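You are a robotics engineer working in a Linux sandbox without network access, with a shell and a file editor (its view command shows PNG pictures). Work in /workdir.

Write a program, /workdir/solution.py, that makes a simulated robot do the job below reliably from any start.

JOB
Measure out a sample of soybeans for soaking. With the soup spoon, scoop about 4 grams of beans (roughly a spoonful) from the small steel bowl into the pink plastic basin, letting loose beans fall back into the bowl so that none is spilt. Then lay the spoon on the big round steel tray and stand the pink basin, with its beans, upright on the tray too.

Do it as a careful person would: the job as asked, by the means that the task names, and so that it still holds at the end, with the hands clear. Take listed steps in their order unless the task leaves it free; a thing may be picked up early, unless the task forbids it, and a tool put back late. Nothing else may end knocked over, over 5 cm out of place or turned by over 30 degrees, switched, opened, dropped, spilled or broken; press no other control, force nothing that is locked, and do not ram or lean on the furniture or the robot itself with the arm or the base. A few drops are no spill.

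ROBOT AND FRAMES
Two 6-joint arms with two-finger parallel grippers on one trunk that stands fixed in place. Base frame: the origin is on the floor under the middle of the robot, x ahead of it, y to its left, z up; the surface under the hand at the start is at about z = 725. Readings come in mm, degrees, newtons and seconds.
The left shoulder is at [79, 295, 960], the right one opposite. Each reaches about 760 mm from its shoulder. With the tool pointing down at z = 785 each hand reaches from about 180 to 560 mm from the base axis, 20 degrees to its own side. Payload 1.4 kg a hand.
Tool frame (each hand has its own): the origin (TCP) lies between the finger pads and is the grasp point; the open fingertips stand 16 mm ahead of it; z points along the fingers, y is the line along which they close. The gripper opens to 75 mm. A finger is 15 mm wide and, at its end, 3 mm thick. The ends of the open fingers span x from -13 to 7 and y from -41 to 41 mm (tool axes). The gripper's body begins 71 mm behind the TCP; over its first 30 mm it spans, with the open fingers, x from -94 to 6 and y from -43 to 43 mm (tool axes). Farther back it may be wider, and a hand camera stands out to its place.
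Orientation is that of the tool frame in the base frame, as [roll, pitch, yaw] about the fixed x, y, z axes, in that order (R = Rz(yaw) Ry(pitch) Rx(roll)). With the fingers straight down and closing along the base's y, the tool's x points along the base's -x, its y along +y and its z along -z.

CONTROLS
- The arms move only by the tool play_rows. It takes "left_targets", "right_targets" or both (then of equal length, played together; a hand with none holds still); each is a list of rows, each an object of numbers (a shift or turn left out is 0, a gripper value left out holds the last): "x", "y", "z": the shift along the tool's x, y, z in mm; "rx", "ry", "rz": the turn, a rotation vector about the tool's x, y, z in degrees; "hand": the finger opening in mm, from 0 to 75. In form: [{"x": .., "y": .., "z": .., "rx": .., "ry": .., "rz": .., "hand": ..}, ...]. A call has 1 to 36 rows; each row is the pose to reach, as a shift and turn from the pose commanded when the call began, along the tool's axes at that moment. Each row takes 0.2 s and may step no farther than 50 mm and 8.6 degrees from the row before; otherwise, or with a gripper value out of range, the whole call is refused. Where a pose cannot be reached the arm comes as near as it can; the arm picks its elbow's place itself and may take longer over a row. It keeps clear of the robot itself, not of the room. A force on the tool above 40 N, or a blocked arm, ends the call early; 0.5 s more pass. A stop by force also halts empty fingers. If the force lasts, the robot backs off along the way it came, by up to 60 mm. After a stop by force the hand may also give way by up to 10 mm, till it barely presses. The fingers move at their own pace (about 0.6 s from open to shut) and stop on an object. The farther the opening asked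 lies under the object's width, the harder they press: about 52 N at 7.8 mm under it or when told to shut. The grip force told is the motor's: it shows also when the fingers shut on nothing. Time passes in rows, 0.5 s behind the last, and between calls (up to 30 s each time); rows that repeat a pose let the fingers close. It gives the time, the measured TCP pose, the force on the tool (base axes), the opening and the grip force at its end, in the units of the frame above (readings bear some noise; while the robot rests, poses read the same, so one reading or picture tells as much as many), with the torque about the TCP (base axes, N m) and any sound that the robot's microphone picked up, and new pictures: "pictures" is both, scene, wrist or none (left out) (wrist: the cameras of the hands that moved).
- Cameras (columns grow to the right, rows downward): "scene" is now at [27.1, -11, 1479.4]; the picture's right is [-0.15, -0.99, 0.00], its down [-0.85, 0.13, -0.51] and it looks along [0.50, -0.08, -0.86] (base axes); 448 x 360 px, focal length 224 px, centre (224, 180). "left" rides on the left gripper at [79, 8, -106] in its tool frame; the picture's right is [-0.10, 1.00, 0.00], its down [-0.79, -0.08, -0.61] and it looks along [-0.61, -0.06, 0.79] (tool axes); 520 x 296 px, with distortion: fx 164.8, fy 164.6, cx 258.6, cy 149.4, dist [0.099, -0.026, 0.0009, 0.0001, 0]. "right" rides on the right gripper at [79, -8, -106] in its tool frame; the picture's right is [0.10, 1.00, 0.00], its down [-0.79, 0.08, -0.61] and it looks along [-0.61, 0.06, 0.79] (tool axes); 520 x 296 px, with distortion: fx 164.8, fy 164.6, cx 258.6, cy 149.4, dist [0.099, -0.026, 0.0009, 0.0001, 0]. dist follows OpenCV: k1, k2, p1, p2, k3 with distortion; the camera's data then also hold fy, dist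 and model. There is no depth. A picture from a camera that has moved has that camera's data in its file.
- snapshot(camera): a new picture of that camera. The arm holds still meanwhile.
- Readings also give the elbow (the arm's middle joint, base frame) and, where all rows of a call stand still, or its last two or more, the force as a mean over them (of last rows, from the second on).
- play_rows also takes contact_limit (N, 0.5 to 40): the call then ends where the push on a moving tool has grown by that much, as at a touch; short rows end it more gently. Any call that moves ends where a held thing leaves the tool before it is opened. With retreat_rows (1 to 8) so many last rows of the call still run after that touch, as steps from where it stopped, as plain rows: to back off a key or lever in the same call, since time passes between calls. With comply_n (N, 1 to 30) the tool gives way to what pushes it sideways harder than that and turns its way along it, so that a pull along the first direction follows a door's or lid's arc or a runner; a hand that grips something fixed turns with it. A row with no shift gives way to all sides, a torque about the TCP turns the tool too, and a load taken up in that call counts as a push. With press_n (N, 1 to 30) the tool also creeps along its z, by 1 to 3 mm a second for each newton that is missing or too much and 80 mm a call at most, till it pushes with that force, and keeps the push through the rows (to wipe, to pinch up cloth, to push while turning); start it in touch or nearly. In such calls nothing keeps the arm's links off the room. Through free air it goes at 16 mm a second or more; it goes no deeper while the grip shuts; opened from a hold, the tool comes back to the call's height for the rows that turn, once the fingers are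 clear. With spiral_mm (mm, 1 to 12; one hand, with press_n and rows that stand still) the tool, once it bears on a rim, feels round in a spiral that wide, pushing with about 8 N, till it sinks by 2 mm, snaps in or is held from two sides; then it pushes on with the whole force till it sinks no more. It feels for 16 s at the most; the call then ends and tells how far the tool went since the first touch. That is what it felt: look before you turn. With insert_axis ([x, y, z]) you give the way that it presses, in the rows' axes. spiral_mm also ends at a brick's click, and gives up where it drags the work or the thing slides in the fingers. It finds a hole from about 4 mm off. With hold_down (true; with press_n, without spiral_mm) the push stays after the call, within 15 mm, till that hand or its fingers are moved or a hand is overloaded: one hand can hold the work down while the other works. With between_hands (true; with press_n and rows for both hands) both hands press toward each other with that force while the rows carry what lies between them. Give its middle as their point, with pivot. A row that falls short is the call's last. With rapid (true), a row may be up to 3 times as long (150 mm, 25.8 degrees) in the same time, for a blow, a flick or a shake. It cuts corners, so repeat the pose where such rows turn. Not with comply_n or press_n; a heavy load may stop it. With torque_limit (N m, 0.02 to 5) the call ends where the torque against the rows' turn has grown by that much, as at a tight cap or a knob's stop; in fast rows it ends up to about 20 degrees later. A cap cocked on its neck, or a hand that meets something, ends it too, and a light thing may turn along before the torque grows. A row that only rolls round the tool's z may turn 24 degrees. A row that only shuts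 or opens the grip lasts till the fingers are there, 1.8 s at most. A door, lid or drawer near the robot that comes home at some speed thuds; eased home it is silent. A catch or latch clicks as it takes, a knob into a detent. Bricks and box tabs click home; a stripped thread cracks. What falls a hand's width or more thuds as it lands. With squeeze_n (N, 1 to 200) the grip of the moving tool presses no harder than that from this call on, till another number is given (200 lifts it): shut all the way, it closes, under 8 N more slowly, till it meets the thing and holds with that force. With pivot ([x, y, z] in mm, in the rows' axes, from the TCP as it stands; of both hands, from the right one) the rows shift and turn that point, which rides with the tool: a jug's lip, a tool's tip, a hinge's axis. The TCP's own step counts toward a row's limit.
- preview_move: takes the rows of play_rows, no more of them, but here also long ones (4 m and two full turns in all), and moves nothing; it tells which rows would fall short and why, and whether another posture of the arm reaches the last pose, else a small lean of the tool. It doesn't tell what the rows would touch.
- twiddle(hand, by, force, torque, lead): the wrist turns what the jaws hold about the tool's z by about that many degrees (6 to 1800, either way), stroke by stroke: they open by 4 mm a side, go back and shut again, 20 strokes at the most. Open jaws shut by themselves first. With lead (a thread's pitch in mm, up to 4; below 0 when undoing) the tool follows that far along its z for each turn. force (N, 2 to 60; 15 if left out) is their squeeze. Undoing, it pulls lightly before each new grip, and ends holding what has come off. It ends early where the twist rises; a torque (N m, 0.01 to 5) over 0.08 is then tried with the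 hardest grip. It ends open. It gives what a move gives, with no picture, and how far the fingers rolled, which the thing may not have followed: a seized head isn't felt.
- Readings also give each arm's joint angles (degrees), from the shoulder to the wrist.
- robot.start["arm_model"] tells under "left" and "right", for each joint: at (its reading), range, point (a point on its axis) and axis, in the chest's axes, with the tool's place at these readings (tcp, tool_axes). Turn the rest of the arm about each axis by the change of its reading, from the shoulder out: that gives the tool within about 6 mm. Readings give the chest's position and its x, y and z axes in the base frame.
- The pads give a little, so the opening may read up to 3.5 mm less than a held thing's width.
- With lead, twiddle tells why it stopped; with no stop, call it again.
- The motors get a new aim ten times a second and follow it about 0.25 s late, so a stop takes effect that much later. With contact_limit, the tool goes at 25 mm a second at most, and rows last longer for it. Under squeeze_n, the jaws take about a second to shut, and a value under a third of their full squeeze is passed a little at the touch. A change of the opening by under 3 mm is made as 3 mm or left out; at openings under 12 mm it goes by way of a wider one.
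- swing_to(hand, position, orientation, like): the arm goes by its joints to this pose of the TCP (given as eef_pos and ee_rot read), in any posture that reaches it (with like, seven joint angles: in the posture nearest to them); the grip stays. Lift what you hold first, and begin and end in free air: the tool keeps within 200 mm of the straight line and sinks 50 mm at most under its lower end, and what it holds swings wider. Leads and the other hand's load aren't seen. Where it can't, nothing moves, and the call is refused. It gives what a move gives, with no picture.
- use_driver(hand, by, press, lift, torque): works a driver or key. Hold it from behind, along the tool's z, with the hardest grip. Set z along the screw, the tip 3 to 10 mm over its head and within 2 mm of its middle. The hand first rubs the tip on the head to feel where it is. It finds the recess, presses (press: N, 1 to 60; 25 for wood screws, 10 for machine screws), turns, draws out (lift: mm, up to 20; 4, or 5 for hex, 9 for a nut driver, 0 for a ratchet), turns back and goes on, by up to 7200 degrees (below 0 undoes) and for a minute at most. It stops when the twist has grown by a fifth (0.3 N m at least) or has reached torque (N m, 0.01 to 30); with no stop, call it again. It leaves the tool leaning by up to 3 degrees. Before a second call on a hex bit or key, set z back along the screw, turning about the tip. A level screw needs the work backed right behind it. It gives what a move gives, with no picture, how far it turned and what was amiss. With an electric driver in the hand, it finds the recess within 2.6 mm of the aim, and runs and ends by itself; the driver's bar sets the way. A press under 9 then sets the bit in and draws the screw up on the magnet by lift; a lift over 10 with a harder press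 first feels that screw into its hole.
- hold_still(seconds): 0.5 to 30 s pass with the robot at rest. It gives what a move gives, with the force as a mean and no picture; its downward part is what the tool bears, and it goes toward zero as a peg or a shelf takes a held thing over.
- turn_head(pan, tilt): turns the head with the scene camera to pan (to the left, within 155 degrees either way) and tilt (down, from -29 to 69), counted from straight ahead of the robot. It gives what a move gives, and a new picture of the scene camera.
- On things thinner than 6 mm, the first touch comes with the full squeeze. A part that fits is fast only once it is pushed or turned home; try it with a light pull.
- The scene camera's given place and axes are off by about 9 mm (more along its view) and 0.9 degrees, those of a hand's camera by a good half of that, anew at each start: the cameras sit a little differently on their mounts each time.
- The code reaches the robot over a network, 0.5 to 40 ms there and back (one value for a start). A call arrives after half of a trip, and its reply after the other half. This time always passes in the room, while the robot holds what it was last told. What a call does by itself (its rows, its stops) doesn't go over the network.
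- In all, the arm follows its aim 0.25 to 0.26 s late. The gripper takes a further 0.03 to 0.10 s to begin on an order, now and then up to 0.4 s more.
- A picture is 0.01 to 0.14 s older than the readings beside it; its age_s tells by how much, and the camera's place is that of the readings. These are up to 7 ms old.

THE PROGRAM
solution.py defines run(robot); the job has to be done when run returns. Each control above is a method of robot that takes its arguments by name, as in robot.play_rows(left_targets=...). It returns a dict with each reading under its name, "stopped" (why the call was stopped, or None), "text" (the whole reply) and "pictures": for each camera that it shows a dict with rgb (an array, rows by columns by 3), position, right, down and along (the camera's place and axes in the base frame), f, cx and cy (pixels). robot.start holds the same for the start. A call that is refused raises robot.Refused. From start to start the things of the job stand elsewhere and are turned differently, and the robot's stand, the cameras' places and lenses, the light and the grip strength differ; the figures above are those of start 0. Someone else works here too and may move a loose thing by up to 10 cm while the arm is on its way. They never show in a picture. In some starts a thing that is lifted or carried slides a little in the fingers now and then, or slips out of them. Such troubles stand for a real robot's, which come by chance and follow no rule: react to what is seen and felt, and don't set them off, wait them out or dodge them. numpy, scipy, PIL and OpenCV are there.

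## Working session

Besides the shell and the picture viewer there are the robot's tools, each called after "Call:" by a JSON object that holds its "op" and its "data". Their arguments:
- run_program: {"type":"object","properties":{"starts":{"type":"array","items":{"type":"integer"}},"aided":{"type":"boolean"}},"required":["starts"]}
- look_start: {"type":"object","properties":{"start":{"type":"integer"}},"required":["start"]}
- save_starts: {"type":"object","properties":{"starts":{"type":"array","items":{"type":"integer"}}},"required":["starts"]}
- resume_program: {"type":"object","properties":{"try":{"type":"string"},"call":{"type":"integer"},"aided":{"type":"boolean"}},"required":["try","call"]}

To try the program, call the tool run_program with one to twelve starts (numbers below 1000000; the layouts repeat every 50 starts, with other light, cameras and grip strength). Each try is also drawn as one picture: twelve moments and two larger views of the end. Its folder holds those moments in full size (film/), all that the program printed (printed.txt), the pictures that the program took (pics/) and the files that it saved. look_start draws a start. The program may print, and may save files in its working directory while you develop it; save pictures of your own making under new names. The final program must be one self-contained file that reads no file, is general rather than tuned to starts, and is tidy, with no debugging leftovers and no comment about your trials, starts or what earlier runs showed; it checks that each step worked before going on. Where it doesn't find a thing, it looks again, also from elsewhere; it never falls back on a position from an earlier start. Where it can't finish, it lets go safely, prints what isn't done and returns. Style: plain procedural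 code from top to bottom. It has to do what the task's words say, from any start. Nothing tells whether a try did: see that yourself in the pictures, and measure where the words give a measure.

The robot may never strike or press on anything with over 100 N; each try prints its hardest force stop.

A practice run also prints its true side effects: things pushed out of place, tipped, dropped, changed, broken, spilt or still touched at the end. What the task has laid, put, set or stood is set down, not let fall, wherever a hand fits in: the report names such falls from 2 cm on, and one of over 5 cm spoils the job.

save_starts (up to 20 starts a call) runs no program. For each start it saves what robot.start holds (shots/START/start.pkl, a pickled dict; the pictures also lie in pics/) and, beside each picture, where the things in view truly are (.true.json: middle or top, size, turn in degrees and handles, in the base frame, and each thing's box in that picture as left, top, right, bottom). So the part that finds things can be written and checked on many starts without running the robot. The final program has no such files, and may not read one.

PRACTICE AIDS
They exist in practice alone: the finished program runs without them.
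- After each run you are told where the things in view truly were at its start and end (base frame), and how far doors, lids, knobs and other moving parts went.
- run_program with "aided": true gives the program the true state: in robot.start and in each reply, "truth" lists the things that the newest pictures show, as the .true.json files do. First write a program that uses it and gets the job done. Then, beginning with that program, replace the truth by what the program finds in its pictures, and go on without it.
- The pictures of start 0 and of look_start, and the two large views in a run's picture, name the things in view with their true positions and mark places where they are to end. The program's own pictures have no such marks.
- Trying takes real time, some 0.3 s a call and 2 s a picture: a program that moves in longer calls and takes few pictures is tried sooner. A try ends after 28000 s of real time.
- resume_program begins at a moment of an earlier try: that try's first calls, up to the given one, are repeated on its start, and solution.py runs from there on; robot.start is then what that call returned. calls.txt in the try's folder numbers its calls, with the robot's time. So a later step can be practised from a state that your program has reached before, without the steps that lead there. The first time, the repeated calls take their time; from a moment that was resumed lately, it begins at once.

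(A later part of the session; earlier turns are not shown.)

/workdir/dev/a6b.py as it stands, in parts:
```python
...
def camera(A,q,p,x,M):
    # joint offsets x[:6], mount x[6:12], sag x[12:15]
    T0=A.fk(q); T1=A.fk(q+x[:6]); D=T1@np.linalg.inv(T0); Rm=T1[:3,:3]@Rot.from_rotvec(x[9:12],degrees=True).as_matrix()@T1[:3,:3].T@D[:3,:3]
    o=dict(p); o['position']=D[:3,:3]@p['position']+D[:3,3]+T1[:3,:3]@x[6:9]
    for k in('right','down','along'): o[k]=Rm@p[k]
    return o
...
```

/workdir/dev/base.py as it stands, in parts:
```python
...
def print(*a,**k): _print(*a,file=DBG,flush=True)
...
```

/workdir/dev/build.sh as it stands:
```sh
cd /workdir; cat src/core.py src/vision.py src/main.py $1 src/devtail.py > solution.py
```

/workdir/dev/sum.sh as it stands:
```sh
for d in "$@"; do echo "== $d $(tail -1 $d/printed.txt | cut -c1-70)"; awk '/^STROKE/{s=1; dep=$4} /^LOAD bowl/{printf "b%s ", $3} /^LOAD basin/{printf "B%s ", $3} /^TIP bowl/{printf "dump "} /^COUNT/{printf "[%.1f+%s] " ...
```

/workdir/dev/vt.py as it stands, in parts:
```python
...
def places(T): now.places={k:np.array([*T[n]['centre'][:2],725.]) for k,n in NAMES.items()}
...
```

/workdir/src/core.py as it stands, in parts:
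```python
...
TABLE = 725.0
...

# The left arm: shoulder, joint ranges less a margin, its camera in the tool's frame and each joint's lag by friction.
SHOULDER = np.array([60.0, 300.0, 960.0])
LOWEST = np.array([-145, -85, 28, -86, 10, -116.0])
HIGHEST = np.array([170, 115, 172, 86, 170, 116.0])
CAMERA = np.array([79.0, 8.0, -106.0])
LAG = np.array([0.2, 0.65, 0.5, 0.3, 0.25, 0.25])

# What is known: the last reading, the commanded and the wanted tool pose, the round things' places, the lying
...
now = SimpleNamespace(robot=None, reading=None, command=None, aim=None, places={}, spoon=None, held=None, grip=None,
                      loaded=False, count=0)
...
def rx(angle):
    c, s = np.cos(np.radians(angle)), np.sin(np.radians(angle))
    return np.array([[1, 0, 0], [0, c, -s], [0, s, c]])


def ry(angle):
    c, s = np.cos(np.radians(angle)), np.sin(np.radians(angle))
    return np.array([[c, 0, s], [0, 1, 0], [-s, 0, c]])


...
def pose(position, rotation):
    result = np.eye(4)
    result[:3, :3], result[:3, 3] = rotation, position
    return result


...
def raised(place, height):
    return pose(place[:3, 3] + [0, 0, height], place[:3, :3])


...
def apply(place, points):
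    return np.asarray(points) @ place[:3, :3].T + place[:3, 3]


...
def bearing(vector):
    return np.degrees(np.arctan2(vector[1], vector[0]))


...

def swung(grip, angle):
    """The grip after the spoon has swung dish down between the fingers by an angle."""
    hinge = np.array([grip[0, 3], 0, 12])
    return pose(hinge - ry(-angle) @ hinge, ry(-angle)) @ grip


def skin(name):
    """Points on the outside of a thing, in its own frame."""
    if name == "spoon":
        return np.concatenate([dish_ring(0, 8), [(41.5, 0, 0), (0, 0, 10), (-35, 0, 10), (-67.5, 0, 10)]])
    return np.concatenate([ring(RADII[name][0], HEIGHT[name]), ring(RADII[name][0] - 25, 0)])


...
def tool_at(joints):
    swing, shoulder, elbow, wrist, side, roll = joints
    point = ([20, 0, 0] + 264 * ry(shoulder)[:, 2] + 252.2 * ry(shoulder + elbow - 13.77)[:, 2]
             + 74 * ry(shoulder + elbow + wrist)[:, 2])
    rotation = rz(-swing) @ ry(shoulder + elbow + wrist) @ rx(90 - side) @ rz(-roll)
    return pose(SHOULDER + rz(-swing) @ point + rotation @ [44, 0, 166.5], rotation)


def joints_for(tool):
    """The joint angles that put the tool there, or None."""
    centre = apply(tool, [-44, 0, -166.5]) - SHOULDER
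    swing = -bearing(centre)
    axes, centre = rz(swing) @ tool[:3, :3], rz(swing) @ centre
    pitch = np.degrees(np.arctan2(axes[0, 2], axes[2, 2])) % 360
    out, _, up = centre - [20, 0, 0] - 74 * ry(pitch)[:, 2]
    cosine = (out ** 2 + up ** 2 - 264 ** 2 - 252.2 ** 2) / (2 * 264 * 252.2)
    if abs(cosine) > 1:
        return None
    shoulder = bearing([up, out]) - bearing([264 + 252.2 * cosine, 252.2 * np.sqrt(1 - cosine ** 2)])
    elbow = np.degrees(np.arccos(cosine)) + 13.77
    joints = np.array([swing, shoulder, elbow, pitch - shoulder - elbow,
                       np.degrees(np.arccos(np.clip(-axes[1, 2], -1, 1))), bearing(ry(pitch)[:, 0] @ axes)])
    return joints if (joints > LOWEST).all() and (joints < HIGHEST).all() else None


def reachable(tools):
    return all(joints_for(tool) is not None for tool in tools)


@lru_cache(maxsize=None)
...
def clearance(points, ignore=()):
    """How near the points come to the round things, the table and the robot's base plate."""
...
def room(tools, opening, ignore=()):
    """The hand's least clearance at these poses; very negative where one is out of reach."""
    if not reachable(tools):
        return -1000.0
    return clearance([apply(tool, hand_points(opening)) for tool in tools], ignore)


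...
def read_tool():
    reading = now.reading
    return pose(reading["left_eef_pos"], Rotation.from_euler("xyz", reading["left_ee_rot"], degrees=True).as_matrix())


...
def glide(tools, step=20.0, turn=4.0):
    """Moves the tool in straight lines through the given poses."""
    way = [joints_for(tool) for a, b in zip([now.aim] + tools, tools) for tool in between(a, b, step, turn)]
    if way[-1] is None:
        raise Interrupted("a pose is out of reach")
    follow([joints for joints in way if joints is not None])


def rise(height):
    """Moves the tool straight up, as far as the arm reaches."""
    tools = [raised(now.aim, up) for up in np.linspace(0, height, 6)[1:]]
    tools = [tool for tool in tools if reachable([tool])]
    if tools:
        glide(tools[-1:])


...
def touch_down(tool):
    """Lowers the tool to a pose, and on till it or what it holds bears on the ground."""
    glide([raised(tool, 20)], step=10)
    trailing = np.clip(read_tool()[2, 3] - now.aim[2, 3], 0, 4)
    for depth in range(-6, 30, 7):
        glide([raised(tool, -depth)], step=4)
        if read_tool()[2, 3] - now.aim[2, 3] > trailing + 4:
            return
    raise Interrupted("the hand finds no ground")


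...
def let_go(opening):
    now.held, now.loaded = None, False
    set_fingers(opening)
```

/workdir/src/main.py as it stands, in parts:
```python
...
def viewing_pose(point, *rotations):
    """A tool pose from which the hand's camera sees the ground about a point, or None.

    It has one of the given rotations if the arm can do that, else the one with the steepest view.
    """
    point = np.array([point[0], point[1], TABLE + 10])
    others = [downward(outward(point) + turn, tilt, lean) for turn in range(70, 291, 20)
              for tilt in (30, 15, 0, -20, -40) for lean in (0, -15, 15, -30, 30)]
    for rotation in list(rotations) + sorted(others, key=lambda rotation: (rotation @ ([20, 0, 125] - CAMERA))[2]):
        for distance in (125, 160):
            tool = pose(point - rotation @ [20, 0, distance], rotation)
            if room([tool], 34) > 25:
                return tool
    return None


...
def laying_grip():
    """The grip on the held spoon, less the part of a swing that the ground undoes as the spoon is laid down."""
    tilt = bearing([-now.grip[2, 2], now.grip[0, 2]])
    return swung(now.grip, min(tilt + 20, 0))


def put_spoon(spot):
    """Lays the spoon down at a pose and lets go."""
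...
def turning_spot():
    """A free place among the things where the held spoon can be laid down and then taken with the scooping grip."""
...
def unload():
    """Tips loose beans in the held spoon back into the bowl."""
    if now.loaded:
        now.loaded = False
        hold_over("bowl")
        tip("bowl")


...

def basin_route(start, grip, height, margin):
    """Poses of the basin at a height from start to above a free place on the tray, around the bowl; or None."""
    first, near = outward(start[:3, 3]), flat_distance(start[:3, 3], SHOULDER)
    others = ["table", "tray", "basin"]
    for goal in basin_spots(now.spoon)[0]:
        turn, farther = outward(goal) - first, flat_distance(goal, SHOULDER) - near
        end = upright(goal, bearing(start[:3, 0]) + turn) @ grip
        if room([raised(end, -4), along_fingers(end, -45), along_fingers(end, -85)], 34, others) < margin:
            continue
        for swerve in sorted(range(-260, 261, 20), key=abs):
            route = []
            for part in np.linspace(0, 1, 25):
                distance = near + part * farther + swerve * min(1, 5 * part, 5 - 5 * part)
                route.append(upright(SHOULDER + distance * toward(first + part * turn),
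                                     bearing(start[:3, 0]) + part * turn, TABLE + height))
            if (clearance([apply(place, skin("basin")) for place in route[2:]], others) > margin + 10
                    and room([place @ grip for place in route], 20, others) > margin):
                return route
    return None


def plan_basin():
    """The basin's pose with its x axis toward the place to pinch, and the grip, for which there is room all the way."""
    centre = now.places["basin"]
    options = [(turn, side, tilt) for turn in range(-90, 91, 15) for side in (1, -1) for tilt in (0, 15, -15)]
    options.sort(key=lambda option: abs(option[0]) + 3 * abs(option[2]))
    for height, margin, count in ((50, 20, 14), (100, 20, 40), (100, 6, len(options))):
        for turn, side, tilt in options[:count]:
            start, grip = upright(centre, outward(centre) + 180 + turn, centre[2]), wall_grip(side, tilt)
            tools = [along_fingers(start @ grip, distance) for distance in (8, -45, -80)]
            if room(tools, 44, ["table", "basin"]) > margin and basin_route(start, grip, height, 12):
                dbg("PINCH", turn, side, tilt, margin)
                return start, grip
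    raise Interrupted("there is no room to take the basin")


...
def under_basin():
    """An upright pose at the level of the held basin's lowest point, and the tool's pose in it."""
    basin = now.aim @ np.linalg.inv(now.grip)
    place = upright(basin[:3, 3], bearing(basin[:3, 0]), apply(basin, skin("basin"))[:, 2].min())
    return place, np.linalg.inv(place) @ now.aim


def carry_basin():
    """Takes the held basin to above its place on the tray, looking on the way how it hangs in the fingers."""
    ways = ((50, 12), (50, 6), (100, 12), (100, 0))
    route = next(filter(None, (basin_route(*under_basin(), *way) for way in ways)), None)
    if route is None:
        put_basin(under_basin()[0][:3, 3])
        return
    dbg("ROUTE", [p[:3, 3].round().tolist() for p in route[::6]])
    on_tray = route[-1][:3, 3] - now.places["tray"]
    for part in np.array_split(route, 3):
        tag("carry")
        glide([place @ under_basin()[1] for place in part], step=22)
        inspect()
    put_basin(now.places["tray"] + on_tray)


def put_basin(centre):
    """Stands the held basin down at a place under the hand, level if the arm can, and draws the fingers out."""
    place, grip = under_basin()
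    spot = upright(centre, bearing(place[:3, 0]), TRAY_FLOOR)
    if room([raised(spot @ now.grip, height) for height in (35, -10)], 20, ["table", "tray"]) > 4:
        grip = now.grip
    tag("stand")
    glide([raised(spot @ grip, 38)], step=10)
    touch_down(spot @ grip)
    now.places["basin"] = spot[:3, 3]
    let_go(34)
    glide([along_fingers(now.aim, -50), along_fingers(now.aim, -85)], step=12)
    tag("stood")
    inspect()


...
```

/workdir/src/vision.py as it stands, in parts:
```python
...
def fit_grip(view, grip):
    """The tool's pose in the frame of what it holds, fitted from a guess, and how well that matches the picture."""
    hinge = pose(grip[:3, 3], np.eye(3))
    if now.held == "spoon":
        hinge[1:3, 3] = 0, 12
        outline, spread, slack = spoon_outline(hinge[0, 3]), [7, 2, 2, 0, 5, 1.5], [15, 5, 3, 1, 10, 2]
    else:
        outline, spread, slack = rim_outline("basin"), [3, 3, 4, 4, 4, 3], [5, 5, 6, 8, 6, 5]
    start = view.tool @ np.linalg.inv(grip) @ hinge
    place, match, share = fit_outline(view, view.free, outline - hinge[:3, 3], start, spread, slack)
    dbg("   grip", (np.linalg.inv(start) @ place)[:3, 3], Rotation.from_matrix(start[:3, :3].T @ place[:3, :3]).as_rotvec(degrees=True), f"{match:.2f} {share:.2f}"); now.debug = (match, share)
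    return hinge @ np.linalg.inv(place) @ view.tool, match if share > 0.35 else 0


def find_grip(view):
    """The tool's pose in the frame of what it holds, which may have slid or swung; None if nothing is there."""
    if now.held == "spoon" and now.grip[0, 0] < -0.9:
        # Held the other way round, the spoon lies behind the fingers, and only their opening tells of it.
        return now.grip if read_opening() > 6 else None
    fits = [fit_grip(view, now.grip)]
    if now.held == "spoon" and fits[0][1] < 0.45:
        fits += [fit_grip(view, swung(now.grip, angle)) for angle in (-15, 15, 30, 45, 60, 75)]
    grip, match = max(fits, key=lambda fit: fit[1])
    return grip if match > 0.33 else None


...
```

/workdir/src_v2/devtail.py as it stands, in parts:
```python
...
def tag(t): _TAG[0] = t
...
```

```bash
cd /workdir && cp -r src src_v3 && python3 - <<'E'
import re
def sub(path, old, new, count=1):
    s=open(path).read()
    assert s.count(old)>=1, (path, old)
    assert count!=1 or s.count(old)==1, (path, old, s.count(old))
    open(path,'w').write(s.replace(old,new))
c,v,m='src/core.py','src/vision.py','src/main.py'
sub(c,'''def swung(grip, angle):
    """The grip after the spoon has swung dish down between the fingers by an angle."""
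    hinge = np.array([grip[0, 3], 0, 12])
    return pose(hinge - ry(-angle) @ hinge, ry(-angle)) @ grip
''','''def hinge_of(grip):
    """The point of the held thing that lies between the fingers."""
    return np.array([grip[0, 3], 0, 12]) if now.held == "spoon" else grip[:3, 3]


def swung(grip, pitch, roll=0):
    """The grip after the held thing has swung between the fingers; with a positive pitch the spoon's dish sinks."""
    hinge, turn = hinge_of(grip), ry(-pitch) @ rx(roll)
    return pose(hinge - turn @ hinge, turn) @ grip
''')
sub(c,'''# The left arm: shoulder, joint ranges less a margin, its camera in the tool's frame and each joint's lag by friction.
SHOULDER = np.array([60.0, 300.0, 960.0])
LOWEST = np.array([-145, -85, 28, -86, 10, -116.0])
HIGHEST = np.array([170, 115, 172, 86, 170, 116.0])
CAMERA = np.array([79.0, 8.0, -106.0])
LAG = np.array([0.2, 0.65, 0.5, 0.3, 0.25, 0.25])
''','''# The left arm: its shoulder, its joints' ranges less a margin and their lag by friction, and in the tool's frame
# its wrist and its camera.
SHOULDER = np.array([60.0, 300.0, 960.0])
LOWEST = np.array([-145, -85, 28, -86, 10, -116.0])
HIGHEST = np.array([170, 115, 172, 86, 170, 116.0])
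LAG = np.array([0.2, 0.65, 0.5, 0.3, 0.25, 0.25])
WRIST = np.array([-44.0, 0.0, -166.5])
CAMERA = np.array([79.0, 8.0, -106.0])
''')
sub(c,"rotation @ [44, 0, 166.5], rotation)","- rotation @ WRIST, rotation)".replace("- rotation","rotation @ -WRIST",0))
s=open(c).read().replace("+ - rotation @ WRIST","- rotation @ WRIST"); open(c,'w').write(s)
sub(c,"apply(tool, [-44, 0, -166.5]) - SHOULDER","apply(tool, WRIST) - SHOULDER")
sub(c,'''def reachable(tools):
    return all(joints_for(tool) is not None for tool in tools)
''','''def reachable(tools):
    """Whether the arm can take these poses with its wrist clear of the table."""
    return all(apply(tool, WRIST)[2] > TABLE + 110 and joints_for(tool) is not None for tool in tools)
''')
sub(c,'''    """Lowers the tool to a pose, and on till it or what it holds bears on the ground."""
    glide([raised(tool, 20)], step=10)
    trailing = np.clip(read_tool()[2, 3] - now.aim[2, 3], 0, 4)
    for depth in range(-6, 30, 7):
        glide([raised(tool, -depth)], step=4)
        if read_tool()[2, 3] - now.aim[2, 3] > trailing + 4:
            return
''','''    """Lowers the tool to a pose, and on till it or what it holds bears lightly on the ground."""
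    glide([raised(tool, 20)], step=10)
    trailing = np.clip(read_tool()[2, 3] - now.aim[2, 3], 0, 4)
    for depth in range(-6, 44, 7):
        glide([raised(tool, -depth)], step=4)
        held_up = read_tool()[2, 3] - now.aim[2, 3] - trailing
        if held_up > 11:
            rise(held_up - 6)
        if held_up > 4:
            return
''')
sub(v,'''    hinge = pose(grip[:3, 3], np.eye(3))
    if now.held == "spoon":
        hinge[1:3, 3] = 0, 12
        outline''','''    hinge = pose(hinge_of(grip), np.eye(3))
    if now.held == "spoon":
        outline''')
sub(v,'''    fits = [fit_grip(view, now.grip)]
    if now.held == "spoon" and fits[0][1] < 0.45:
        fits += [fit_grip(view, swung(now.grip, angle)) for angle in (-15, 15, 30, 45, 60, 75)]
    grip, match = max(fits, key=lambda fit: fit[1])
    return grip if match > 0.33 else None
''','''    if now.held == "spoon":
        least, swings = 0.33, [(pitch, 0) for pitch in (-15, 15, 30, 45, 60, 75)]
    else:
        least, swings = 0.53, [(pitch, roll) for pitch in (-20, -10, 0, 10) for roll in (-12, 0, 12)]
    fits = [fit_grip(view, now.grip)]
    if fits[0][1] < least + 0.12:
        fits += [fit_grip(view, swung(now.grip, *swing)) for swing in swings]
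    grip, match = max(fits, key=lambda fit: fit[1])
    return grip if match > least else None
''')
sub(m,'''    """The grip on the held spoon, less the part of a swing that the ground undoes as the spoon is laid down."""
    tilt = bearing([-now.grip[2, 2], now.grip[0, 2]])
    return swung(now.grip, min(tilt + 20, 0))
''','''    """The grip on the held spoon, less the part of a swing that the ground undoes as the spoon is laid down."""
    tilt = bearing([-now.grip[2, 2], now.grip[0, 2]])
    return swung(now.grip, min(33 - tilt, 0))
''')
sub(m,'''def basin_route(start, grip, height, margin):
    """Poses of the basin at a height from start to above a free place on the tray, around the bowl; or None."""
''','''def sag():
    """How much lower the loaded hand may be than it reads, judged by the height at which its camera saw the basin."""
    return max(now.places["basin"][2] - TABLE, 0) + 7


def basin_route(start, grip, height, margin):
    """Poses of the basin at a height from start to above a free place on the tray, around the bowl; or None."""
''')
sub(m,'''            if (clearance([apply(place, skin("basin")) for place in route[2:]], others) > margin + 10
                    and room([place @ grip for place in route], 20, others) > margin):
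                return route
''','''            if (clearance([apply(place, skin("basin")) for place in route[2:]], others) > margin + 10
                    and room([place @ grip for place in route], 20, others) > margin
                    and reachable([raised(place, sag()) @ grip for place in route])):
                return [raised(place, sag()) for place in route]
''')
sub(m,"((50, 20, 14), (100, 20, 40), (100, 6, len(options)))","((47, 20, 14), (97, 20, 40), (97, 6, len(options)))")
sub(m,"ways = ((50, 12), (50, 6), (100, 12), (100, 0))","ways = ((47, 12), (47, 6), (97, 12), (97, 0))")
sub(m,'''    tag("stand")
    glide([raised(spot @ grip, 38)], step=10)
    touch_down(spot @ grip)
''','''    tag("stand")
    glide([raised(spot @ grip, sag() + 35)], step=10)
    touch_down(raised(spot @ grip, sag()))
''')
sub(m,'''    try:
        if now.held == "spoon":
            unload()
            put_spoon(turning_spot())
        elif now.held == "basin":
            put_basin(under_basin()[0][:3, 3])
        rise(60)
    except (Interrupted, now.robot.Refused) as reason:
        print(f"While letting go: {reason}.")
''','''    for attempt in range(3):
        try:
            if now.held and attempt == 2:
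                touch_down(raised(now.aim, TABLE + 45 - now.aim[2, 3]))
                let_go(34)
            elif now.held == "spoon":
                unload()
                put_spoon(turning_spot())
            elif now.held == "basin":
                put_basin(under_basin()[0][:3, 3])
            rise(60)
            return
        except (Interrupted, now.robot.Refused) as reason:
            print(f"While letting go: {reason}.")
    let_go(34)
''')
E
grep -n "WRIST" src/core.py; sh dev/build.sh; cat dev/dry3.py | head -80
```

```text
31:WRIST = np.array([-44.0, 0.0, -166.5])
159:    return pose(SHOULDER + rz(-swing) @ point - rotation @ WRIST, rotation)
164:    centre = apply(tool, WRIST) - SHOULDER
181:    return all(apply(tool, WRIST)[2] > TABLE + 110 and joints_for(tool) is not None for tool in tools)
# kinematic dry run with stubbed vision
import sys,pickle,json,os,time,numpy as np
from types import SimpleNamespace as NS
from scipy.spatial.transform import Rotation as Rot
src=open('/workdir/solution.py').read()
NAMES=dict(bowl="steel bowl", basin="plastic basin", tray="round tray")
starts=[int(a) for a in sys.argv[1:] if a.isdigit()] or range(50)
if 'even' in sys.argv: starts=range(0,50,2)
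if 'odd' in sys.argv: starts=range(1,50,2)
JIT='jit' in sys.argv
for n in starts:
    os.chdir('/workdir'); st=pickle.load(open(f'shots/{n}/start.pkl','rb')); T={t['name']:t for c in('scene','left','right') for t in json.load(open(f'shots/{n}/pics/000_{c}.true.json'))['things']}
    os.makedirs(f'/tmp/dry{n}',exist_ok=True); os.chdir(f'/tmp/dry{n}'); g={}; exec(compile(src,'solution','exec'),g); now=g['now']; rng=np.random.default_rng(n+int(time.time()) if JIT else n)
    W={k:g['upright'](T[v]['centre'],0) for k,v in NAMES.items()}; W['spoon']=g['upright'](T['soup spoon']['centre'],T['soup spoon']['yaw']-90)
    S=NS(held=None,G=None,worst=(999,''),cover=0,t=0)
    class Rb:
        start=st; T=np.eye(4); Refused=KeyError; w=75
        def out(s):
            A=s.T.copy(); lo=g['apply'](A,g['hand_points'](11))[:,2].min()
            if S.held: lo=min(lo,g['apply'](A@np.linalg.inv(S.G),g['skin'](S.held))[:,2].min())
            if lo<725: A[2,3]+=725-lo
            if S.held: W[S.held]=A@np.linalg.inv(S.G)
            r=dict(st); r['left_eef_pos']=A[:3,3].round(1); r['left_ee_rot']=Rot.from_matrix(A[:3,:3]).as_euler('xyz',degrees=True); q=g['joints_for'](A)
            if q is None:
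                lo_,hi_=g['LOWEST'].copy(),g['HIGHEST'].copy(); g['LOWEST']-=3; g['HIGHEST']+=3; q=g['joints_for'](A); g['LOWEST'][:]=lo_; g['HIGHEST'][:]=hi_
            if q is not None: s.q=q
            else: print('  unreachable',g['_TAG'])
            r['left_joint angles']=np.insert(s.q,2,0); r['time_s']=round(S.t,1); r['left_grip_width']=s.w; s.A=A; r['pictures']={}; return r
        def swing_to(s,hand,position,orientation,like=None):
            if hand=='left': s.T=g['pose'](position,Rot.from_euler('xyz',orientation,degrees=True).as_matrix()); return s.out()
            return st
        def play_rows(s,left_targets=None,**k):
            S.t+=.5+.2*len(left_targets); T0=s.T; tag=g['_TAG'][0]
            for r in left_targets:
                s.T=T0@g['pose']([r['x'],r['y'],r['z']],Rot.from_rotvec([r['rx'],r['ry'],r['rz']],degrees=True).as_matrix())
                P=g['apply'](s.T,g['hand_points'](int(s.w)))
                ign=['table']+(['basin'] if tag in('pinch','near basin','stand','basin lifted') else [])
                c=g['clearance'](P,ign)
                if S.held=='basin': c=min(c,g['clearance'](g['apply'](s.T@np.linalg.inv(S.G),g['skin']('basin')),ign+['tray']))
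                S.worst=min(S.worst,(round(c),tag))
            if 'hand' in r:
                if r['hand']==0:
                    S.held='spoon' if np.linalg.norm(s.T[:3,3]-W['spoon'][:3,3])<60 else 'basin'; s.out.__func__; S.G=None; h=S.held; S.held=None; s.out(); S.held=h; S.G=np.linalg.inv(W[h])@s.A; s.w=11 if h=='spoon' else 2
                else:
                    if S.held: W[S.held]=g['upright'](W[S.held][:3,3],g['bearing'](W[S.held][:3,0]))
                    S.held=None; s.w=r['hand']
            return s.out()
    def look(c):
        S.t+=.5
        return NS(position=g['apply'](g['read_tool'](),[79,8,-106]),tool=g['read_tool'](),free=np.zeros(1,bool))
    noise=lambda s: np.r_[rng.normal(size=2)*s,0]*JIT
    g.update(look=look,shape_mask=lambda *a:np.zeros(1,bool),find_round=lambda v,k,near=None:np.r_[W[k][:2,3],725.]+noise(12 if near is None else 4),
      find_spoon=lambda v,near=None:g['upright'](W['spoon'][:3,3]+noise(12 if near is None else 3),g['bearing'](W['spoon'][:3,0])+noise(2)[0]),find_grip=lambda v:now.grip,confirm_spoon=lambda v:g["find_spoon"](v,1),beans_in_basin=lambda v:S.cover,beans_in_spoon=lambda v:4*now.loaded)
    tip0=g['tip']
    def tip(name): tip0(name); S.cover+=4*(name=='basin')
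    g['tip']=tip
    out=[]; g['print']=lambda *a:out.append(' '.join(map(str,a))[:110]); t0=time.time()
    try: g['run'](Rb())
    except Exception as e: out.append('EXC '+repr(e)); os.system('tail -8 dbg.txt')
    d=open('dbg.txt').read().split('\n'); last=lambda k:([l for l in d if l.startswith(k)] or [''])[-1][len(k):]
    way=lambda k:(lambda w:(w[0],w[-1]))(eval(last('WAY '+k) or '[0]'))
    print(n,f"{S.t:.0f}s cpu{time.time()-t0:.0f}",S.worst,'relay',sum(l.startswith('SPOT') for l in d),'st',last('STROKE'),way('bowl'),way('basin'),'tray',last('TRAYSPOT').split(']')[-1][:4],'pinch',last('PINCH'),'h',last('ROUTE')[-8:-2],[l for l in d if l.startswith('RECOVER')][:2],[o for o in out if not o.startswith('Done')],flush=True)
```

```bash
cd /workdir && (timeout 570 python3 -W ignore dev/dry3.py even jit > /tmp/dry_e.txt 2>&1 & timeout 570 python3 -W ignore dev/dry3.py odd jit > /tmp/dry_o.txt 2>&1; wait); cat /tmp/dry_e.txt /tmp/dry_o.txt | sort -n | cut -c1-230
```

```text
0 178s cpu4 (7, 'grasp') relay 1 st  67 0 -0.5 ([20, 80, 0], [110, 115, 0]) ([20, 70, 0], [120, 140, 0]) tray  25. pinch  0 1 0 20 h  779.0 [] []
1 171s cpu5 (20, 'carry') relay 1 st  67 0 -0.5 ([20, 80, 0], [110, 115, 0]) ([20, 80, 0], [110, 115, 0]) tray  25. pinch  0 1 0 20 h  779.0 [] []
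2 173s cpu5 (17, 'near') relay 1 st  67 0 -0.5 ([20, 80, 0], [110, 110, 0]) ([20, 80, 0], [110, 120, 0]) tray  25. pinch  0 1 0 20 h  779.0 [] []
3 155s cpu4 (21, 'scoop') relay 0 st  70 -5 -0.5 ([20, 70, 0], [120, 140, 0]) ([20, 70, 0], [120, 140, 0]) tray  19. pinch  0 1 0 20 h  779.0 [] []
4 165s cpu5 (21, 'scoop') relay 1 st  67 0 -0.5 ([20, 80, 0], [110, 115, 0]) ([20, 80, 0], [110, 110, 0]) tray  25. pinch  0 1 0 20 h  779.0 [] []
5 169s cpu5 (14, 'grasp') relay 1 st  67 0 -0.5 ([20, 80, 0], [110, 115, 0]) ([20, 80, 0], [110, 115, 0]) tray  25. pinch  0 1 0 20 h  779.0 [] []
6 175s cpu4 (13, 'lay') relay 1 st  70 -10 -0.5 ([20, 65, 0], [120, 135, 0]) ([20, 70, 0], [120, 140, 0]) tray  15. pinch  0 1 0 20 h  779.0 [] []
7 181s cpu4 (21, 'scoop') relay 1 st  70 -5 -0.5 ([20, 70, 0], [120, 140, 0]) ([20, 60, -10], [120, 130, 0]) tray  25. pinch  0 1 0 20 h  779.0 [] []
8 183s cpu4 (15, 'near') relay 1 st  70 -5 -0.5 ([20, 70, 0], [120, 140, 0]) ([20, 70, 0], [120, 140, 0]) tray  25. pinch  0 1 0 20 h  779.0 [] []
9 155s cpu3 (21, 'scoop') relay 0 st  79 0 -0.5 ([20, 70, 0], [120, 140, 0]) ([20, 75, -20], [120, 120, -10]) tray  13. pinch  0 1 0 20 h  779.0 [] []
10 184s cpu4 (12, 'lay') relay 1 st  70 -10 -0.5 ([20, 65, 0], [120, 135, 0]) ([20, 65, -10], [120, 135, 0]) tray  15. pinch  0 1 0 20 h  779.0 [] []
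11 183s cpu4 (21, 'scoop') relay 1 st  70 -5 -0.5 ([20, 70, 0], [120, 140, 0]) ([20, 85, -10], [120, 135, 0]) tray  19. pinch  0 1 0 20 h  779.0 [] []
12 171s cpu5 (18, 'grasp') relay 1 st  67 0 -0.5 ([20, 80, 0], [110, 115, 0]) ([20, 80, 0], [110, 115, 0]) tray  25. pinch  0 1 0 20 h  779.0 [] []
13 187s cpu5 (17, 'grasp') relay 1 st  67 0 -0.5 ([20, 75, 0], [120, 135, 0]) ([20, 70, 0], [120, 140, 0]) tray  25. pinch  0 1 0 20 h  779.0 [] []
14 147s cpu4 (0, 'stand') relay 0 st  67 0 -0.5 ([20, 80, 0], [110, 110, 0]) ([20, 80, 0], [110, 110, 0]) tray  25. pinch  0 1 0 20 h  779.0 [] []
15 163s cpu4 (21, 'carry') relay 1 st  70 -5 -0.5 ([20, 70, 0], [120, 140, 0]) ([20, 65, -20], [120, 135, 0]) tray  19. pinch  -15 -1 0 20 h  779.0 [] []
16 192s cpu4 (20, 'scoop') relay 1 st  70 -10 -0.5 ([20, 65, 0], [120, 150, 0]) ([20, 70, 0], [120, 140, 0]) tray  19. pinch  0 1 0 20 h  779.0 [] []
17 157s cpu4 (20, 'grasp') relay 0 st  67 0 -0.5 ([20, 75, 0], [120, 135, 0]) ([20, 70, 0], [120, 135, 0]) tray  25. pinch  0 1 0 20 h  779.0 [] []
18 157s cpu4 (21, 'scoop') relay 0 st  70 -5 -0.5 ([20, 70, 0], [120, 140, 0]) ([20, 65, 0], [120, 125, -10]) tray  25. pinch  0 1 0 20 h  779.0 [] []
19 154s cpu4 (20, 'scoop') relay 0 st  70 -10 -0.5 ([20, 65, 0], [120, 135, 0]) ([20, 65, 0], [120, 135, 0]) tray  19. pinch  0 1 0 20 h  779.0 [] []
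20 176s cpu5 (19, 'grasp') relay 1 st  67 0 -0.5 ([20, 80, 0], [110, 115, 0]) ([20, 80, 0], [110, 115, 0]) tray  25. pinch  0 1 0 20 h  779.0 [] []
21 177s cpu5 (16, 'carry') relay 1 st  67 0 -0.5 ([20, 80, 0], [110, 110, 0]) ([20, 80, 0], [110, 110, 0]) tray  25. pinch  0 1 0 20 h  779.0 [] []
22 165s cpu4 (22, 'scoop') relay 0 st  67 0 -0.5 ([20, 80, 0], [110, 115, 0]) ([20, 65, -20], [120, 135, 0]) tray  19. pinch  0 1 0 20 h  779.0 [] []
23 141s cpu5 (21, 'grasp') relay 0 st  67 0 -0.5 ([20, 80, 0], [110, 115, 0]) ([20, 80, 0], [110, 115, 0]) tray  25. pinch  0 1 0 20 h  779.0 [] []
24 161s cpu3 (21, 'scoop') relay 0 st  76 -5 -0.5 ([20, 85, -10], [120, 135, 0]) ([20, 65, -10], [120, 135, 0]) tray  19. pinch  0 1 0 20 h  779.0 [] []
25 157s cpu6 (20, 'grasp') relay 1 st  67 0 -0.5 ([20, 80, 0], [110, 115, 0]) ([20, 75, 0], [110, 120, 0]) tray  25. pinch  -15 -1 0 20 h  779.0 [] []
26 154s cpu4 (21, 'scoop') relay 0 st  67 0 -0.5 ([20, 80, 0], [110, 120, 0]) ([20, 70, 0], [120, 140, 0]) tray  19. pinch  0 1 0 20 h  779.0 [] []
27 145s cpu5 (21, 'scoop') relay 0 st  67 0 -0.5 ([20, 80, 0], [110, 115, 0]) ([20, 70, 0], [120, 135, 0]) tray  25. pinch  0 1 0 20 h  779.0 [] []
28 170s cpu5 (12, 'lay') relay 1 st  70 -5 -0.5 ([20, 65, 0], [110, 115, 0]) ([20, 80, 0], [110, 115, 0]) tray  15. pinch  0 1 0 20 h  779.0 [] []
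29 178s cpu4 (13, 'lay') relay 1 st  70 -10 -0.5 ([20, 65, 0], [120, 135, 0]) ([20, 75, -20], [120, 120, -10]) tray  15. pinch  0 1 0 20 h  779.0 [] []
30 189s cpu3 (17, 'scoop') relay 1 st  73 -20 -0.5 ([20, 60, -10], [120, 140, 0]) ([20, 60, -10], [120, 135, 0]) tray  13. pinch  0 1 0 20 h  779.0 [] []
31 177s cpu4 (22, 'scoop') relay 1 st  67 0 -0.5 ([20, 75, 0], [120, 135, 0]) ([20, 85, -10], [120, 135, 0]) tray  25. pinch  0 1 0 20 h  779.0 [] []
32 185s cpu6 (-6, 'stand') relay 1 st  70 -5 -0.5 ([20, 70, 0], [120, 140, 0]) ([20, 70, -10], [120, 140, 0]) tray  23. pinch  0 1 0 20 h  829.0 [] []
33 176s cpu4 (19, 'scoop') relay 1 st  70 -15 -0.5 ([20, 65, -10], [120, 135, 0]) ([20, 80, 0], [110, 110, 0]) tray  19. pinch  0 1 0 20 h  779.0 [] []
34 182s cpu5 (21, 'scoop') relay 1 st  67 0 -0.5 ([20, 80, 0], [110, 115, 0]) ([20, 80, 0], [110, 115, 0]) tray  25. pinch  0 1 0 20 h  779.0 [] []
35 186s cpu4 (21, 'scoop') relay 1 st  73 -5 -0.5 ([20, 65, 0], [120, 135, 0]) ([20, 60, -10], [120, 135, 0]) tray  19. pinch  0 1 0 20 h  779.0 [] []
36 150s cpu4 (13, 'at basin') relay 0 st  67 0 -0.5 ([20, 80, 0], [110, 125, 0]) ([20, 85, -10], [120, 135, 0]) tray  25. pinch  0 1 0 20 h  779.0 [] []
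37 161s cpu4 (22, 'scoop') relay 0 st  67 0 -0.5 ([20, 75, 0], [120, 130, -10]) ([20, 60, 0], [120, 125, -10]) tray  25. pinch  0 1 0 20 h  779.0 [] []
38 173s cpu5 (22, 'scoop') relay 1 st  67 0 -0.5 ([20, 80, 0], [110, 115, 0]) ([20, 80, 0], [110, 110, 0]) tray  25. pinch  0 1 0 20 h  779.0 [] []
39 174s cpu5 (17, 'grasp') relay 1 st  70 0 -0.5 ([20, 80, 0], [110, 110, 0]) ([20, 80, 0], [110, 115, 0]) tray  25. pinch  0 1 0 20 h  779.0 [] []
40 148s cpu4 (22, 'scoop') relay 0 st  67 0 -0.5 ([20, 80, 0], [110, 115, 0]) ([20, 70, 0], [120, 140, 0]) tray  25. pinch  0 1 0 20 h  779.0 [] []
41 178s cpu5 (19, 'stand') relay 1 st  67 0 -0.5 ([20, 80, 0], [110, 115, 0]) ([20, 80, 0], [110, 110, 0]) tray  25. pinch  0 1 0 20 h  779.0 [] []
42 176s cpu4 (22, 'scoop') relay 1 st  67 0 -0.5 ([20, 75, 0], [120, 135, 0]) ([20, 70, -10], [120, 135, 0]) tray  25. pinch  0 1 0 20 h  779.0 [] []
43 183s cpu4 (13, 'carry') relay 1 st  67 0 -0.5 ([20, 80, 0], [110, 115, 0]) ([20, 85, -10], [120, 135, 0]) tray  25. pinch  0 1 0 20 h  779.0 [] []
44 148s cpu4 (21, 'scoop') relay 0 st  67 0 -0.5 ([20, 80, 0], [110, 115, 0]) ([20, 70, 0], [120, 140, 0]) tray  18. pinch  0 1 0 20 h  779.0 [] []
45 182s cpu5 (20, 'stand') relay 1 st  67 0 -0.5 ([20, 80, 0], [110, 115, 0]) ([20, 70, 0], [120, 140, 0]) tray  25. pinch  0 1 0 20 h  779.0 [] []
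46 181s cpu4 (22, 'scoop') relay 1 st  67 0 -0.5 ([20, 80, 0], [110, 115, 0]) ([20, 75, -20], [120, 120, -10]) tray  13. pinch  0 1 0 20 h  779.0 [] []
47 175s cpu4 (19, 'scoop') relay 1 st  70 -15 -0.5 ([20, 65, -10], [120, 150, 0]) ([20, 70, 0], [120, 140, 0]) tray  18. pinch  0 1 0 20 h  779.0 [] []
48 168s cpu5 (21, 'grasp') relay 1 st  70 -5 -0.5 ([20, 70, 0], [120, 145, 0]) ([20, 80, 0], [110, 115, 0]) tray  19. pinch  0 1 0 20 h  779.0 [] []
49 188s cpu5 (22, 'scoop') relay 1 st  67 0 -0.5 ([20, 75, 0], [120, 135, 0]) ([20, 70, 0], [120, 135, 0]) tray  25. pinch  0 1 0 20 h  779.0 [] []
```

```bash
cd /workdir && for i in 1 2 3 4; do python3 -W ignore dev/dry3.py 14 32 jit | cut -c1-60; done; grep -n "stand" /tmp/dry32/dbg.txt | head -20; python3 - <<'E'
import json
for n in (14,32):
    T={t['name']:t for c in('scene','left','right') for t in json.load(open(f'/workdir/shots/{n}/pics/000_{c}.true.json'))['things']}
    print(n,{k:v['centre'] for k,v in T.items()})
E
```

```text
14 137s cpu5 (22, 'carry') relay 0 st  67 0 -0.5 ([20, 80, 0
32 185s cpu4 (21, 'scoop') relay 1 st  70 -5 -0.5 ([20, 70, 
14 139s cpu5 (22, 'scoop') relay 0 st  67 0 -0.5 ([20, 80, 0
32 176s cpu4 (7, 'grasp') relay 1 st  70 -5 -0.5 ([20, 70, 0
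14 139s cpu5 (22, 'scoop') relay 0 st  67 0 -0.5 ([20, 80, 0
32 194s cpu4 (8, 'grasp') relay 1 st  70 -5 -0.5 ([20, 70, 0
14 147s cpu5 (22, 'scoop') relay 0 st  67 0 -0.5 ([20, 80, 0
32 178s cpu4 (9, 'grasp') relay 1 st  70 -5 -0.5 ([20, 70, 0
165:[72] play_rows stand t=154.7 p=[ 404.9 -179.   801.1] F=[-0.1, -0.3, 0.4] w=2
167:[73] play_rows stand t=155.6 p=[ 401.2 -178.9  781. ] F=[-0.1, -0.3, 0.4] w=2
169:[74] play_rows stand t=156.9 p=[ 403.  -176.8  767.3] F=[-0.1, -0.3, 0.4] w=2
171:[75] play_rows stand t=157.8 p=[ 400.9 -178.6  760. ] F=[-0.1, -0.3, 0.4] w=2
173:[76] play_rows stand t=158.7 p=[ 402.8 -176.6  758.6] F=[-0.1, -0.3, 0.4] w=2
175:[77] play_rows stand t=159.6 p=[ 400.8 -178.4  758.8] F=[-0.1, -0.3, 0.4] w=2
177:[78] play_rows stand t=160.5 p=[ 402.7 -176.5  758.6] F=[-0.1, -0.3, 0.4] w=2
179:[79] play_rows stand t=161.6 p=[ 402.7 -176.5  743. ] F=[-0.1, -0.3, 0.4] w=34.0
180:[80] play_rows stand t=163.7 p=[ 387.5 -150.4  829.3] F=[-0.1, -0.3, 0.4] w=34.0
14 {'soup spoon': [340.0, 294.0, 731.0], 'steel bowl': [420.0, 0.0, 755.0], 'plastic basin': [515.0, 163.0, 751.0], 'round tray': [360.0, -228.0, 735.0]}
32 {'soup spoon': [402.0, 116.0, 731.0], 'steel bowl': [520.0, 50.0, 755.0], 'plastic basin': [620.0, 230.0, 751.0], 'round tray': [460.0, -178.0, 735.0]}
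```

Call:
{"op": "run_program", "data": {"starts": [146,138,130,132,147,128], "aided": true}}

```text
start 146: the program ran to its end; ended at 310 s after 153 calls; force stops 0; side effects: none; picture: runs/030_start146/film.png
truly, at the start (base frame, mm): soup spoon middle [347.0, 213.0, 731.0], turned 101.0 degrees; steel bowl middle [428.0, 36.0, 755.0], turned 170.0 degrees; plastic basin middle [673.0, 155.0, 751.0], turned -97.0 degrees; round tray middle [460.0, -228.0, 735.0], turned 90.0 degrees
truly, at the end (base frame, mm): soup spoon middle [482.0, -176.0, 735.0], turned 107.0 degrees; steel bowl middle [428.0, 36.0, 755.0], turned 170.0 degrees; plastic basin middle [673.0, 155.0, 751.0], turned -97.0 degrees; round tray middle [459.0, -225.0, 735.0], turned 90.0 degrees; tea cup middle [501.0, -669.0, 781.0], turned 90.0 degrees
Not done: laying the spoon on the tray, standing the basin on the tray, checking the tray (cannot find the spoon).

start 138: the program ran to its end; ended at 278 s after 147 calls; force stops 0; side effects: none; picture: runs/030_start138/film.png
truly, at the start (base frame, mm): soup spoon middle [324.0, 277.0, 731.0], turned 62.0 degrees; steel bowl middle [470.0, 100.0, 755.0], turned 90.0 degrees; plastic basin middle [525.0, 280.0, 751.0], turned 78.0 degrees; round tray middle [410.0, -128.0, 735.0], turned 90.0 degrees
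truly, at the end (base frame, mm): soup spoon middle [444.0, -97.0, 735.0], turned 105.0 degrees; steel bowl middle [470.0, 100.0, 755.0], turned 90.0 degrees; plastic basin middle [394.0, -192.0, 755.0], turned 32.0 degrees; round tray middle [409.0, -127.0, 735.0], turned 90.0 degrees; tea cup middle [452.0, -569.0, 781.0], turned 90.0 degrees; tea cup middle [458.0, -645.0, 781.0], turned 90.0 degrees; tea cup middle [523.0, -648.0, 781.0], turned 90.0 degrees; tea tray middle [565.0, -500.0, 742.0], turned 87.0 degrees; teapot lid middle [618.0, -616.0, 888.0], turned -120.0 degrees
Done: the basin holds about 4.1 g and stands on the tray with the spoon.

start 130: the program ran to its end; ended at 259 s after 140 calls; force stops 0; side effects: none; picture: runs/030_start130/film.png
truly, at the start (base frame, mm): soup spoon middle [386.0, 129.0, 731.0], turned 92.0 degrees; steel bowl middle [614.0, 53.0, 755.0], turned -174.0 degrees; plastic basin middle [649.0, 216.0, 751.0], turned 4.0 degrees; round tray middle [460.0, -228.0, 735.0], turned 90.0 degrees
truly, at the end (base frame, mm): soup spoon middle [491.0, -179.0, 735.0], turned 102.0 degrees; steel bowl middle [614.0, 53.0, 755.0], turned -174.0 degrees; plastic basin middle [412.0, -265.0, 755.0], turned -40.0 degrees; round tray middle [460.0, -227.0, 735.0], turned 90.0 degrees; tea cup middle [501.0, -669.0, 781.0], turned 90.0 degrees
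Done: the basin holds about 4.1 g and stands on the tray with the spoon.

start 132: the program ran to its end; ended at 296 s after 152 calls; force stops 0; side effects: none; picture: runs/030_start132/film.png
truly, at the start (base frame, mm): soup spoon middle [402.0, 116.0, 731.0], turned -173.0 degrees; steel bowl middle [520.0, 50.0, 755.0], turned 90.0 degrees; plastic basin middle [620.0, 230.0, 751.0], turned -111.0 degrees; round tray middle [460.0, -178.0, 735.0], turned 90.0 degrees
truly, at the end (base frame, mm): soup spoon middle [510.0, -120.0, 735.0], turned 106.0 degrees; steel bowl middle [520.0, 50.0, 755.0], turned 90.0 degrees; plastic basin middle [423.0, -223.0, 755.0], turned -149.0 degrees; round tray middle [460.0, -178.0, 735.0], turned 90.0 degrees; tea cup middle [502.0, -619.0, 781.0], turned 90.0 degrees; tea cup middle [508.0, -695.0, 781.0], turned 90.0 degrees
Done: the basin holds about 3.2 g and stands on the tray with the spoon.

start 147: the program ran to its end; ended at 361 s after 177 calls; force stops 0; side effects: none; picture: runs/030_start147/film.png
truly, at the start (base frame, mm): soup spoon middle [383.0, 181.0, 731.0], turned -68.0 degrees; steel bowl middle [574.0, 29.0, 755.0], turned -165.0 degrees; plastic basin middle [572.0, 259.0, 751.0], turned 106.0 degrees; round tray middle [410.0, -228.0, 735.0], turned 90.0 degrees
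truly, at the end (base frame, mm): soup spoon middle [480.0, -224.0, 735.0], turned 96.0 degrees; steel bowl middle [574.0, 29.0, 755.0], turned -165.0 degrees; plastic basin middle [344.0, -273.0, 755.0], turned 55.0 degrees; round tray middle [410.0, -227.0, 735.0], turned 90.0 degrees; tea cup middle [452.0, -669.0, 781.0], turned 90.0 degrees; tea cup middle [458.0, -745.0, 781.0], turned 90.0 degrees; tea tray middle [565.0, -600.0, 742.0], turned 87.0 degrees
Done: the basin holds about 3.3 g and stands on the tray with the spoon.

start 128: the program ran to its end; ended at 312 s after 178 calls; force stops 0; side effects: none; picture: runs/030_start128/film.png
truly, at the start (base frame, mm): soup spoon middle [259.0, 240.0, 731.0], turned 50.0 degrees; steel bowl middle [495.0, 21.0, 755.0], turned 177.0 degrees; plastic basin middle [462.0, 183.0, 751.0], turned 171.0 degrees; round tray middle [410.0, -228.0, 735.0], turned 90.0 degrees
truly, at the end (base frame, mm): soup spoon middle [441.0, -193.0, 735.0], turned 101.0 degrees; steel bowl middle [495.0, 21.0, 755.0], turned 177.0 degrees; plastic basin middle [349.0, -270.0, 755.0], turned 136.0 degrees; round tray middle [409.0, -227.0, 735.0], turned 90.0 degrees; tea cup middle [451.0, -669.0, 781.0], turned 90.0 degrees; tea cup middle [458.0, -745.0, 781.0], turned 90.0 degrees; tea tray middle [565.0, -600.0, 742.0], turned 87.0 degrees
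Done: the basin holds about 3.5 g and stands on the tray with the spoon.
```

```bash
cd /workdir; sh dev/sum.sh runs/030*; tail -60 runs/030_start146/dbg.txt | cut -c1-200
```

```text
== runs/030_start128 Done: the basin holds about 3.5 g and stands on the tray with the spoo
g g <stopped in row 4 (left hand): the held thing left the tool; > g g relay g [0.0+0.0] |0| b6.4 B6.4 [4.7+0.0] |-3| b0.1 |-0| b1.5 B1.1 [5.6+0.0] |1| b1.4 B1.0 [6.4+0.0] |1| b2.8 dump b0.1 |-1| b0.1 FINAL 6.4 p p 
== runs/030_start130 Done: the basin holds about 4.1 g and stands on the tray with the spoo
g relay g [0.0+0.0] |0| b5.2 B4.5 [3.7+0.0] |-2| b1.4 B1.1 [4.6+0.0] |0| b0.0 |3| b1.3 B1.2 [5.6+0.0] |5| b2.8 B2.8 [7.6+0.0] FINAL 7.6 p p 
== runs/030_start132 Done: the basin holds about 3.2 g and stands on the tray with the spoo
g relay g g [0.0+0.0] |0| b3.2 B2.4 [2.0+0.0] |0| b0.4 |3| b0.5 |6| b1.6 B0.9 [3.0+0.0] |8| b4.2 B3.5 [5.9+0.0] |7| b4.0 dump b0.4 FINAL 5.9 p p 
== runs/030_start138 Done: the basin holds about 4.1 g and stands on the tray with the spoo
g relay g [0.0+0.0] |0| b3.9 B2.7 [3.0+0.0] |-0| b0.3 |3| b0.3 |6| b4.5 B3.1 [6.3+0.0] |5| b3.1 dump b0.3 |3| b1.7 B1.0 [7.5+0.0] FINAL 7.5 p p 
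== runs/030_start146 Not done: laying the spoon on the tray, standing the basin on the tray
g relay g [0.0+0.0] |0| b2.3 B1.9 [0.0+0.0] [1.8+0.0] |1| b0.0 |4| b1.4 B1.1 [0.0+0.0] [2.8+0.0] |6| b2.9 B2.8 [4.8+0.0] |7| b5.0 dump b0.0 |5| b2.5 B2.4 [0.0+1.4] [5.5+1.4] FINAL 5.5 
== runs/030_start147 Done: the basin holds about 3.3 g and stands on the tray with the spoo
g relay g [0.0+0.0] |0| b2.7 B2.2 [1.9+0.0] |1| b0.1 |4| b2.9 B2.7 [2.9+1.2] |4| b2.9 B2.5 [4.0+0.9] |6| b2.7 B2.7 [5.2+1.0] |8| b4.3 dump b1.4 |7| b4.7 dump b1.3 |6| b2.7 B2.4 [6.2+0.9] FINAL 6.2 p p 
[127] snapshot hover t=None p=None F=None w=None
   round tray [ 457.5 -263.4  743.2] 0.27 0.54 0.46
   round bowl [404.6  25.1 731.4] 0.32 0.69 0.45
   spoon None 0.35
   confirm [ 481.6 -183.3  729.8   24.3] 0.40 0.85
[128] play_rows survey t=265.1 p=[249.4, 478.8, 959.8] F=[4.5, 3.9, 1.4] w=33.9
   want [250. 480. 960.] off [-0.6 -1.2 -0.2]
[129] snapshot survey t=None p=None F=None w=None
   spoon None 0.35
[130] play_rows survey t=267.2 p=[251.7, 479.8, 960.6] F=[2.9, 1.5, -0.3] w=33.9
   want [250. 480. 960.] off [ 1.7 -0.2  0.6]
[131] turn_head survey t=268.6 p=[251.3, 480.2, 960.6] F=[0.3, -0.9, -0.5] w=33.9
[132] snapshot survey t=None p=None F=None w=None
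   spoon None 0.35
[133] play_rows survey t=270.6 p=[249.1, 479.2, 958.5] F=[0.9, 0.4, 1.4] w=33.9
   want [250. 480. 960.] off [-0.9 -0.8 -1.5]
[134] turn_head survey t=271.9 p=[248.9, 479.4, 958.5] F=[0.9, -0.6, 0.8] w=33.9
[135] snapshot survey t=None p=None F=None w=None
   spoon None 0.35
[136] play_rows survey t=273.8 p=[249.4, 479.3, 961.3] F=[2.3, 1.9, -0.7] w=33.9
   want [250. 480. 960.] off [-0.6 -0.7  1.3]
[137] turn_head survey t=274.9 p=[249.3, 479.3, 961.3] F=[1.0, 1.0, -1.7] w=33.9
[138] snapshot survey t=None p=None F=None w=None
   spoon None 0.35
[139] play_rows survey t=282.9 p=[391.7, -218.6, 833.9] F=[-4.3, 8.5, 0.4] w=33.9
   want [ 392.5 -221.2  835.1] off [-0.8  2.6 -1.2]
[140] snapshot survey t=None p=None F=None w=None
   spoon None 0.35
[141] play_rows survey t=287.2 p=[376.7, 50.9, 850.0] F=[0.1, -1.0, 1.9] w=33.9
   want [379.6  47.8 850.6] off [-2.9  3.1 -0.6]
[142] snapshot survey t=None p=None F=None w=None
   spoon [ 516.7 -190.4  729.2   27. ] 0.43
[143] play_rows hover t=291.2 p=[446.3, -160.0, 842.0] F=[2.1, -2.7, 1.5] w=33.9
   want [ 446.6 -157.4  835.1] off [-0.3 -2.6  6.9]
[144] snapshot hover t=None p=None F=None w=None
   round tray [ 454.  -281.7  748.9] 0.26 0.48 0.50
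   round bowl [402.5  19.6 731.1] 0.18 0.65 0.29
   spoon None 0.35
   confirm [ 500.4 -190.4  723.9   28. ] 0.32 1.00
[145] play_rows hover t=295.9 p=[491.0, 187.8, 847.4] F=[-1.9, 0.5, 0.9] w=33.9
   want [495.2 184.7 850.6] off [-4.2  3.1 -3.2]
[146] snapshot hover t=None p=None F=None w=None
   spoon [140.6 159.8 723.2 -93.3] 0.55
[147] play_rows hover t=300.2 p=[142.2, 166.0, 896.4] F=[3.3, -2.6, 0.8] w=33.9
   want [141.  167.9 896. ] off [ 1.2 -1.9  0.4]
[148] snapshot hover t=None p=None F=None w=None
   spoon None 0.35
   confirm [146.5 151.3 725.3 -95.5] 0.21 1.00
[149] play_rows hover t=303.2 p=[344.2, 251.0, 849.7] F=[-1.2, -0.2, -0.2] w=33.9
   want [342.3 251.4 850.6] off [ 1.9 -0.4 -0.9]
[150] snapshot hover t=None p=None F=None w=None
   spoon [505.2  25.5 724.4 152.4] 0.55
[151] play_rows hover t=307.9 p=[484.8, 36.7, 860.3] F=[1.8, -1.2, -0.1] w=33.9
   want [484.   36.6 859.3] off [0.8 0.1 1. ]
[152] snapshot hover t=None p=None F=None w=None
   round bowl [431.6  18.5 733.6] 0.41 0.70 0.67
   spoon None 0.35
   confirm [486.   26.4 719.3 144.1] 0.26 0.83
[153] play_rows hover t=309.9 p=[482.7, 38.6, 917.8] F=[-7.4, 5.7, -2.0] w=33.9
   want [484.   36.6 919.3] off [-1.3  2.  -1.5]
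```

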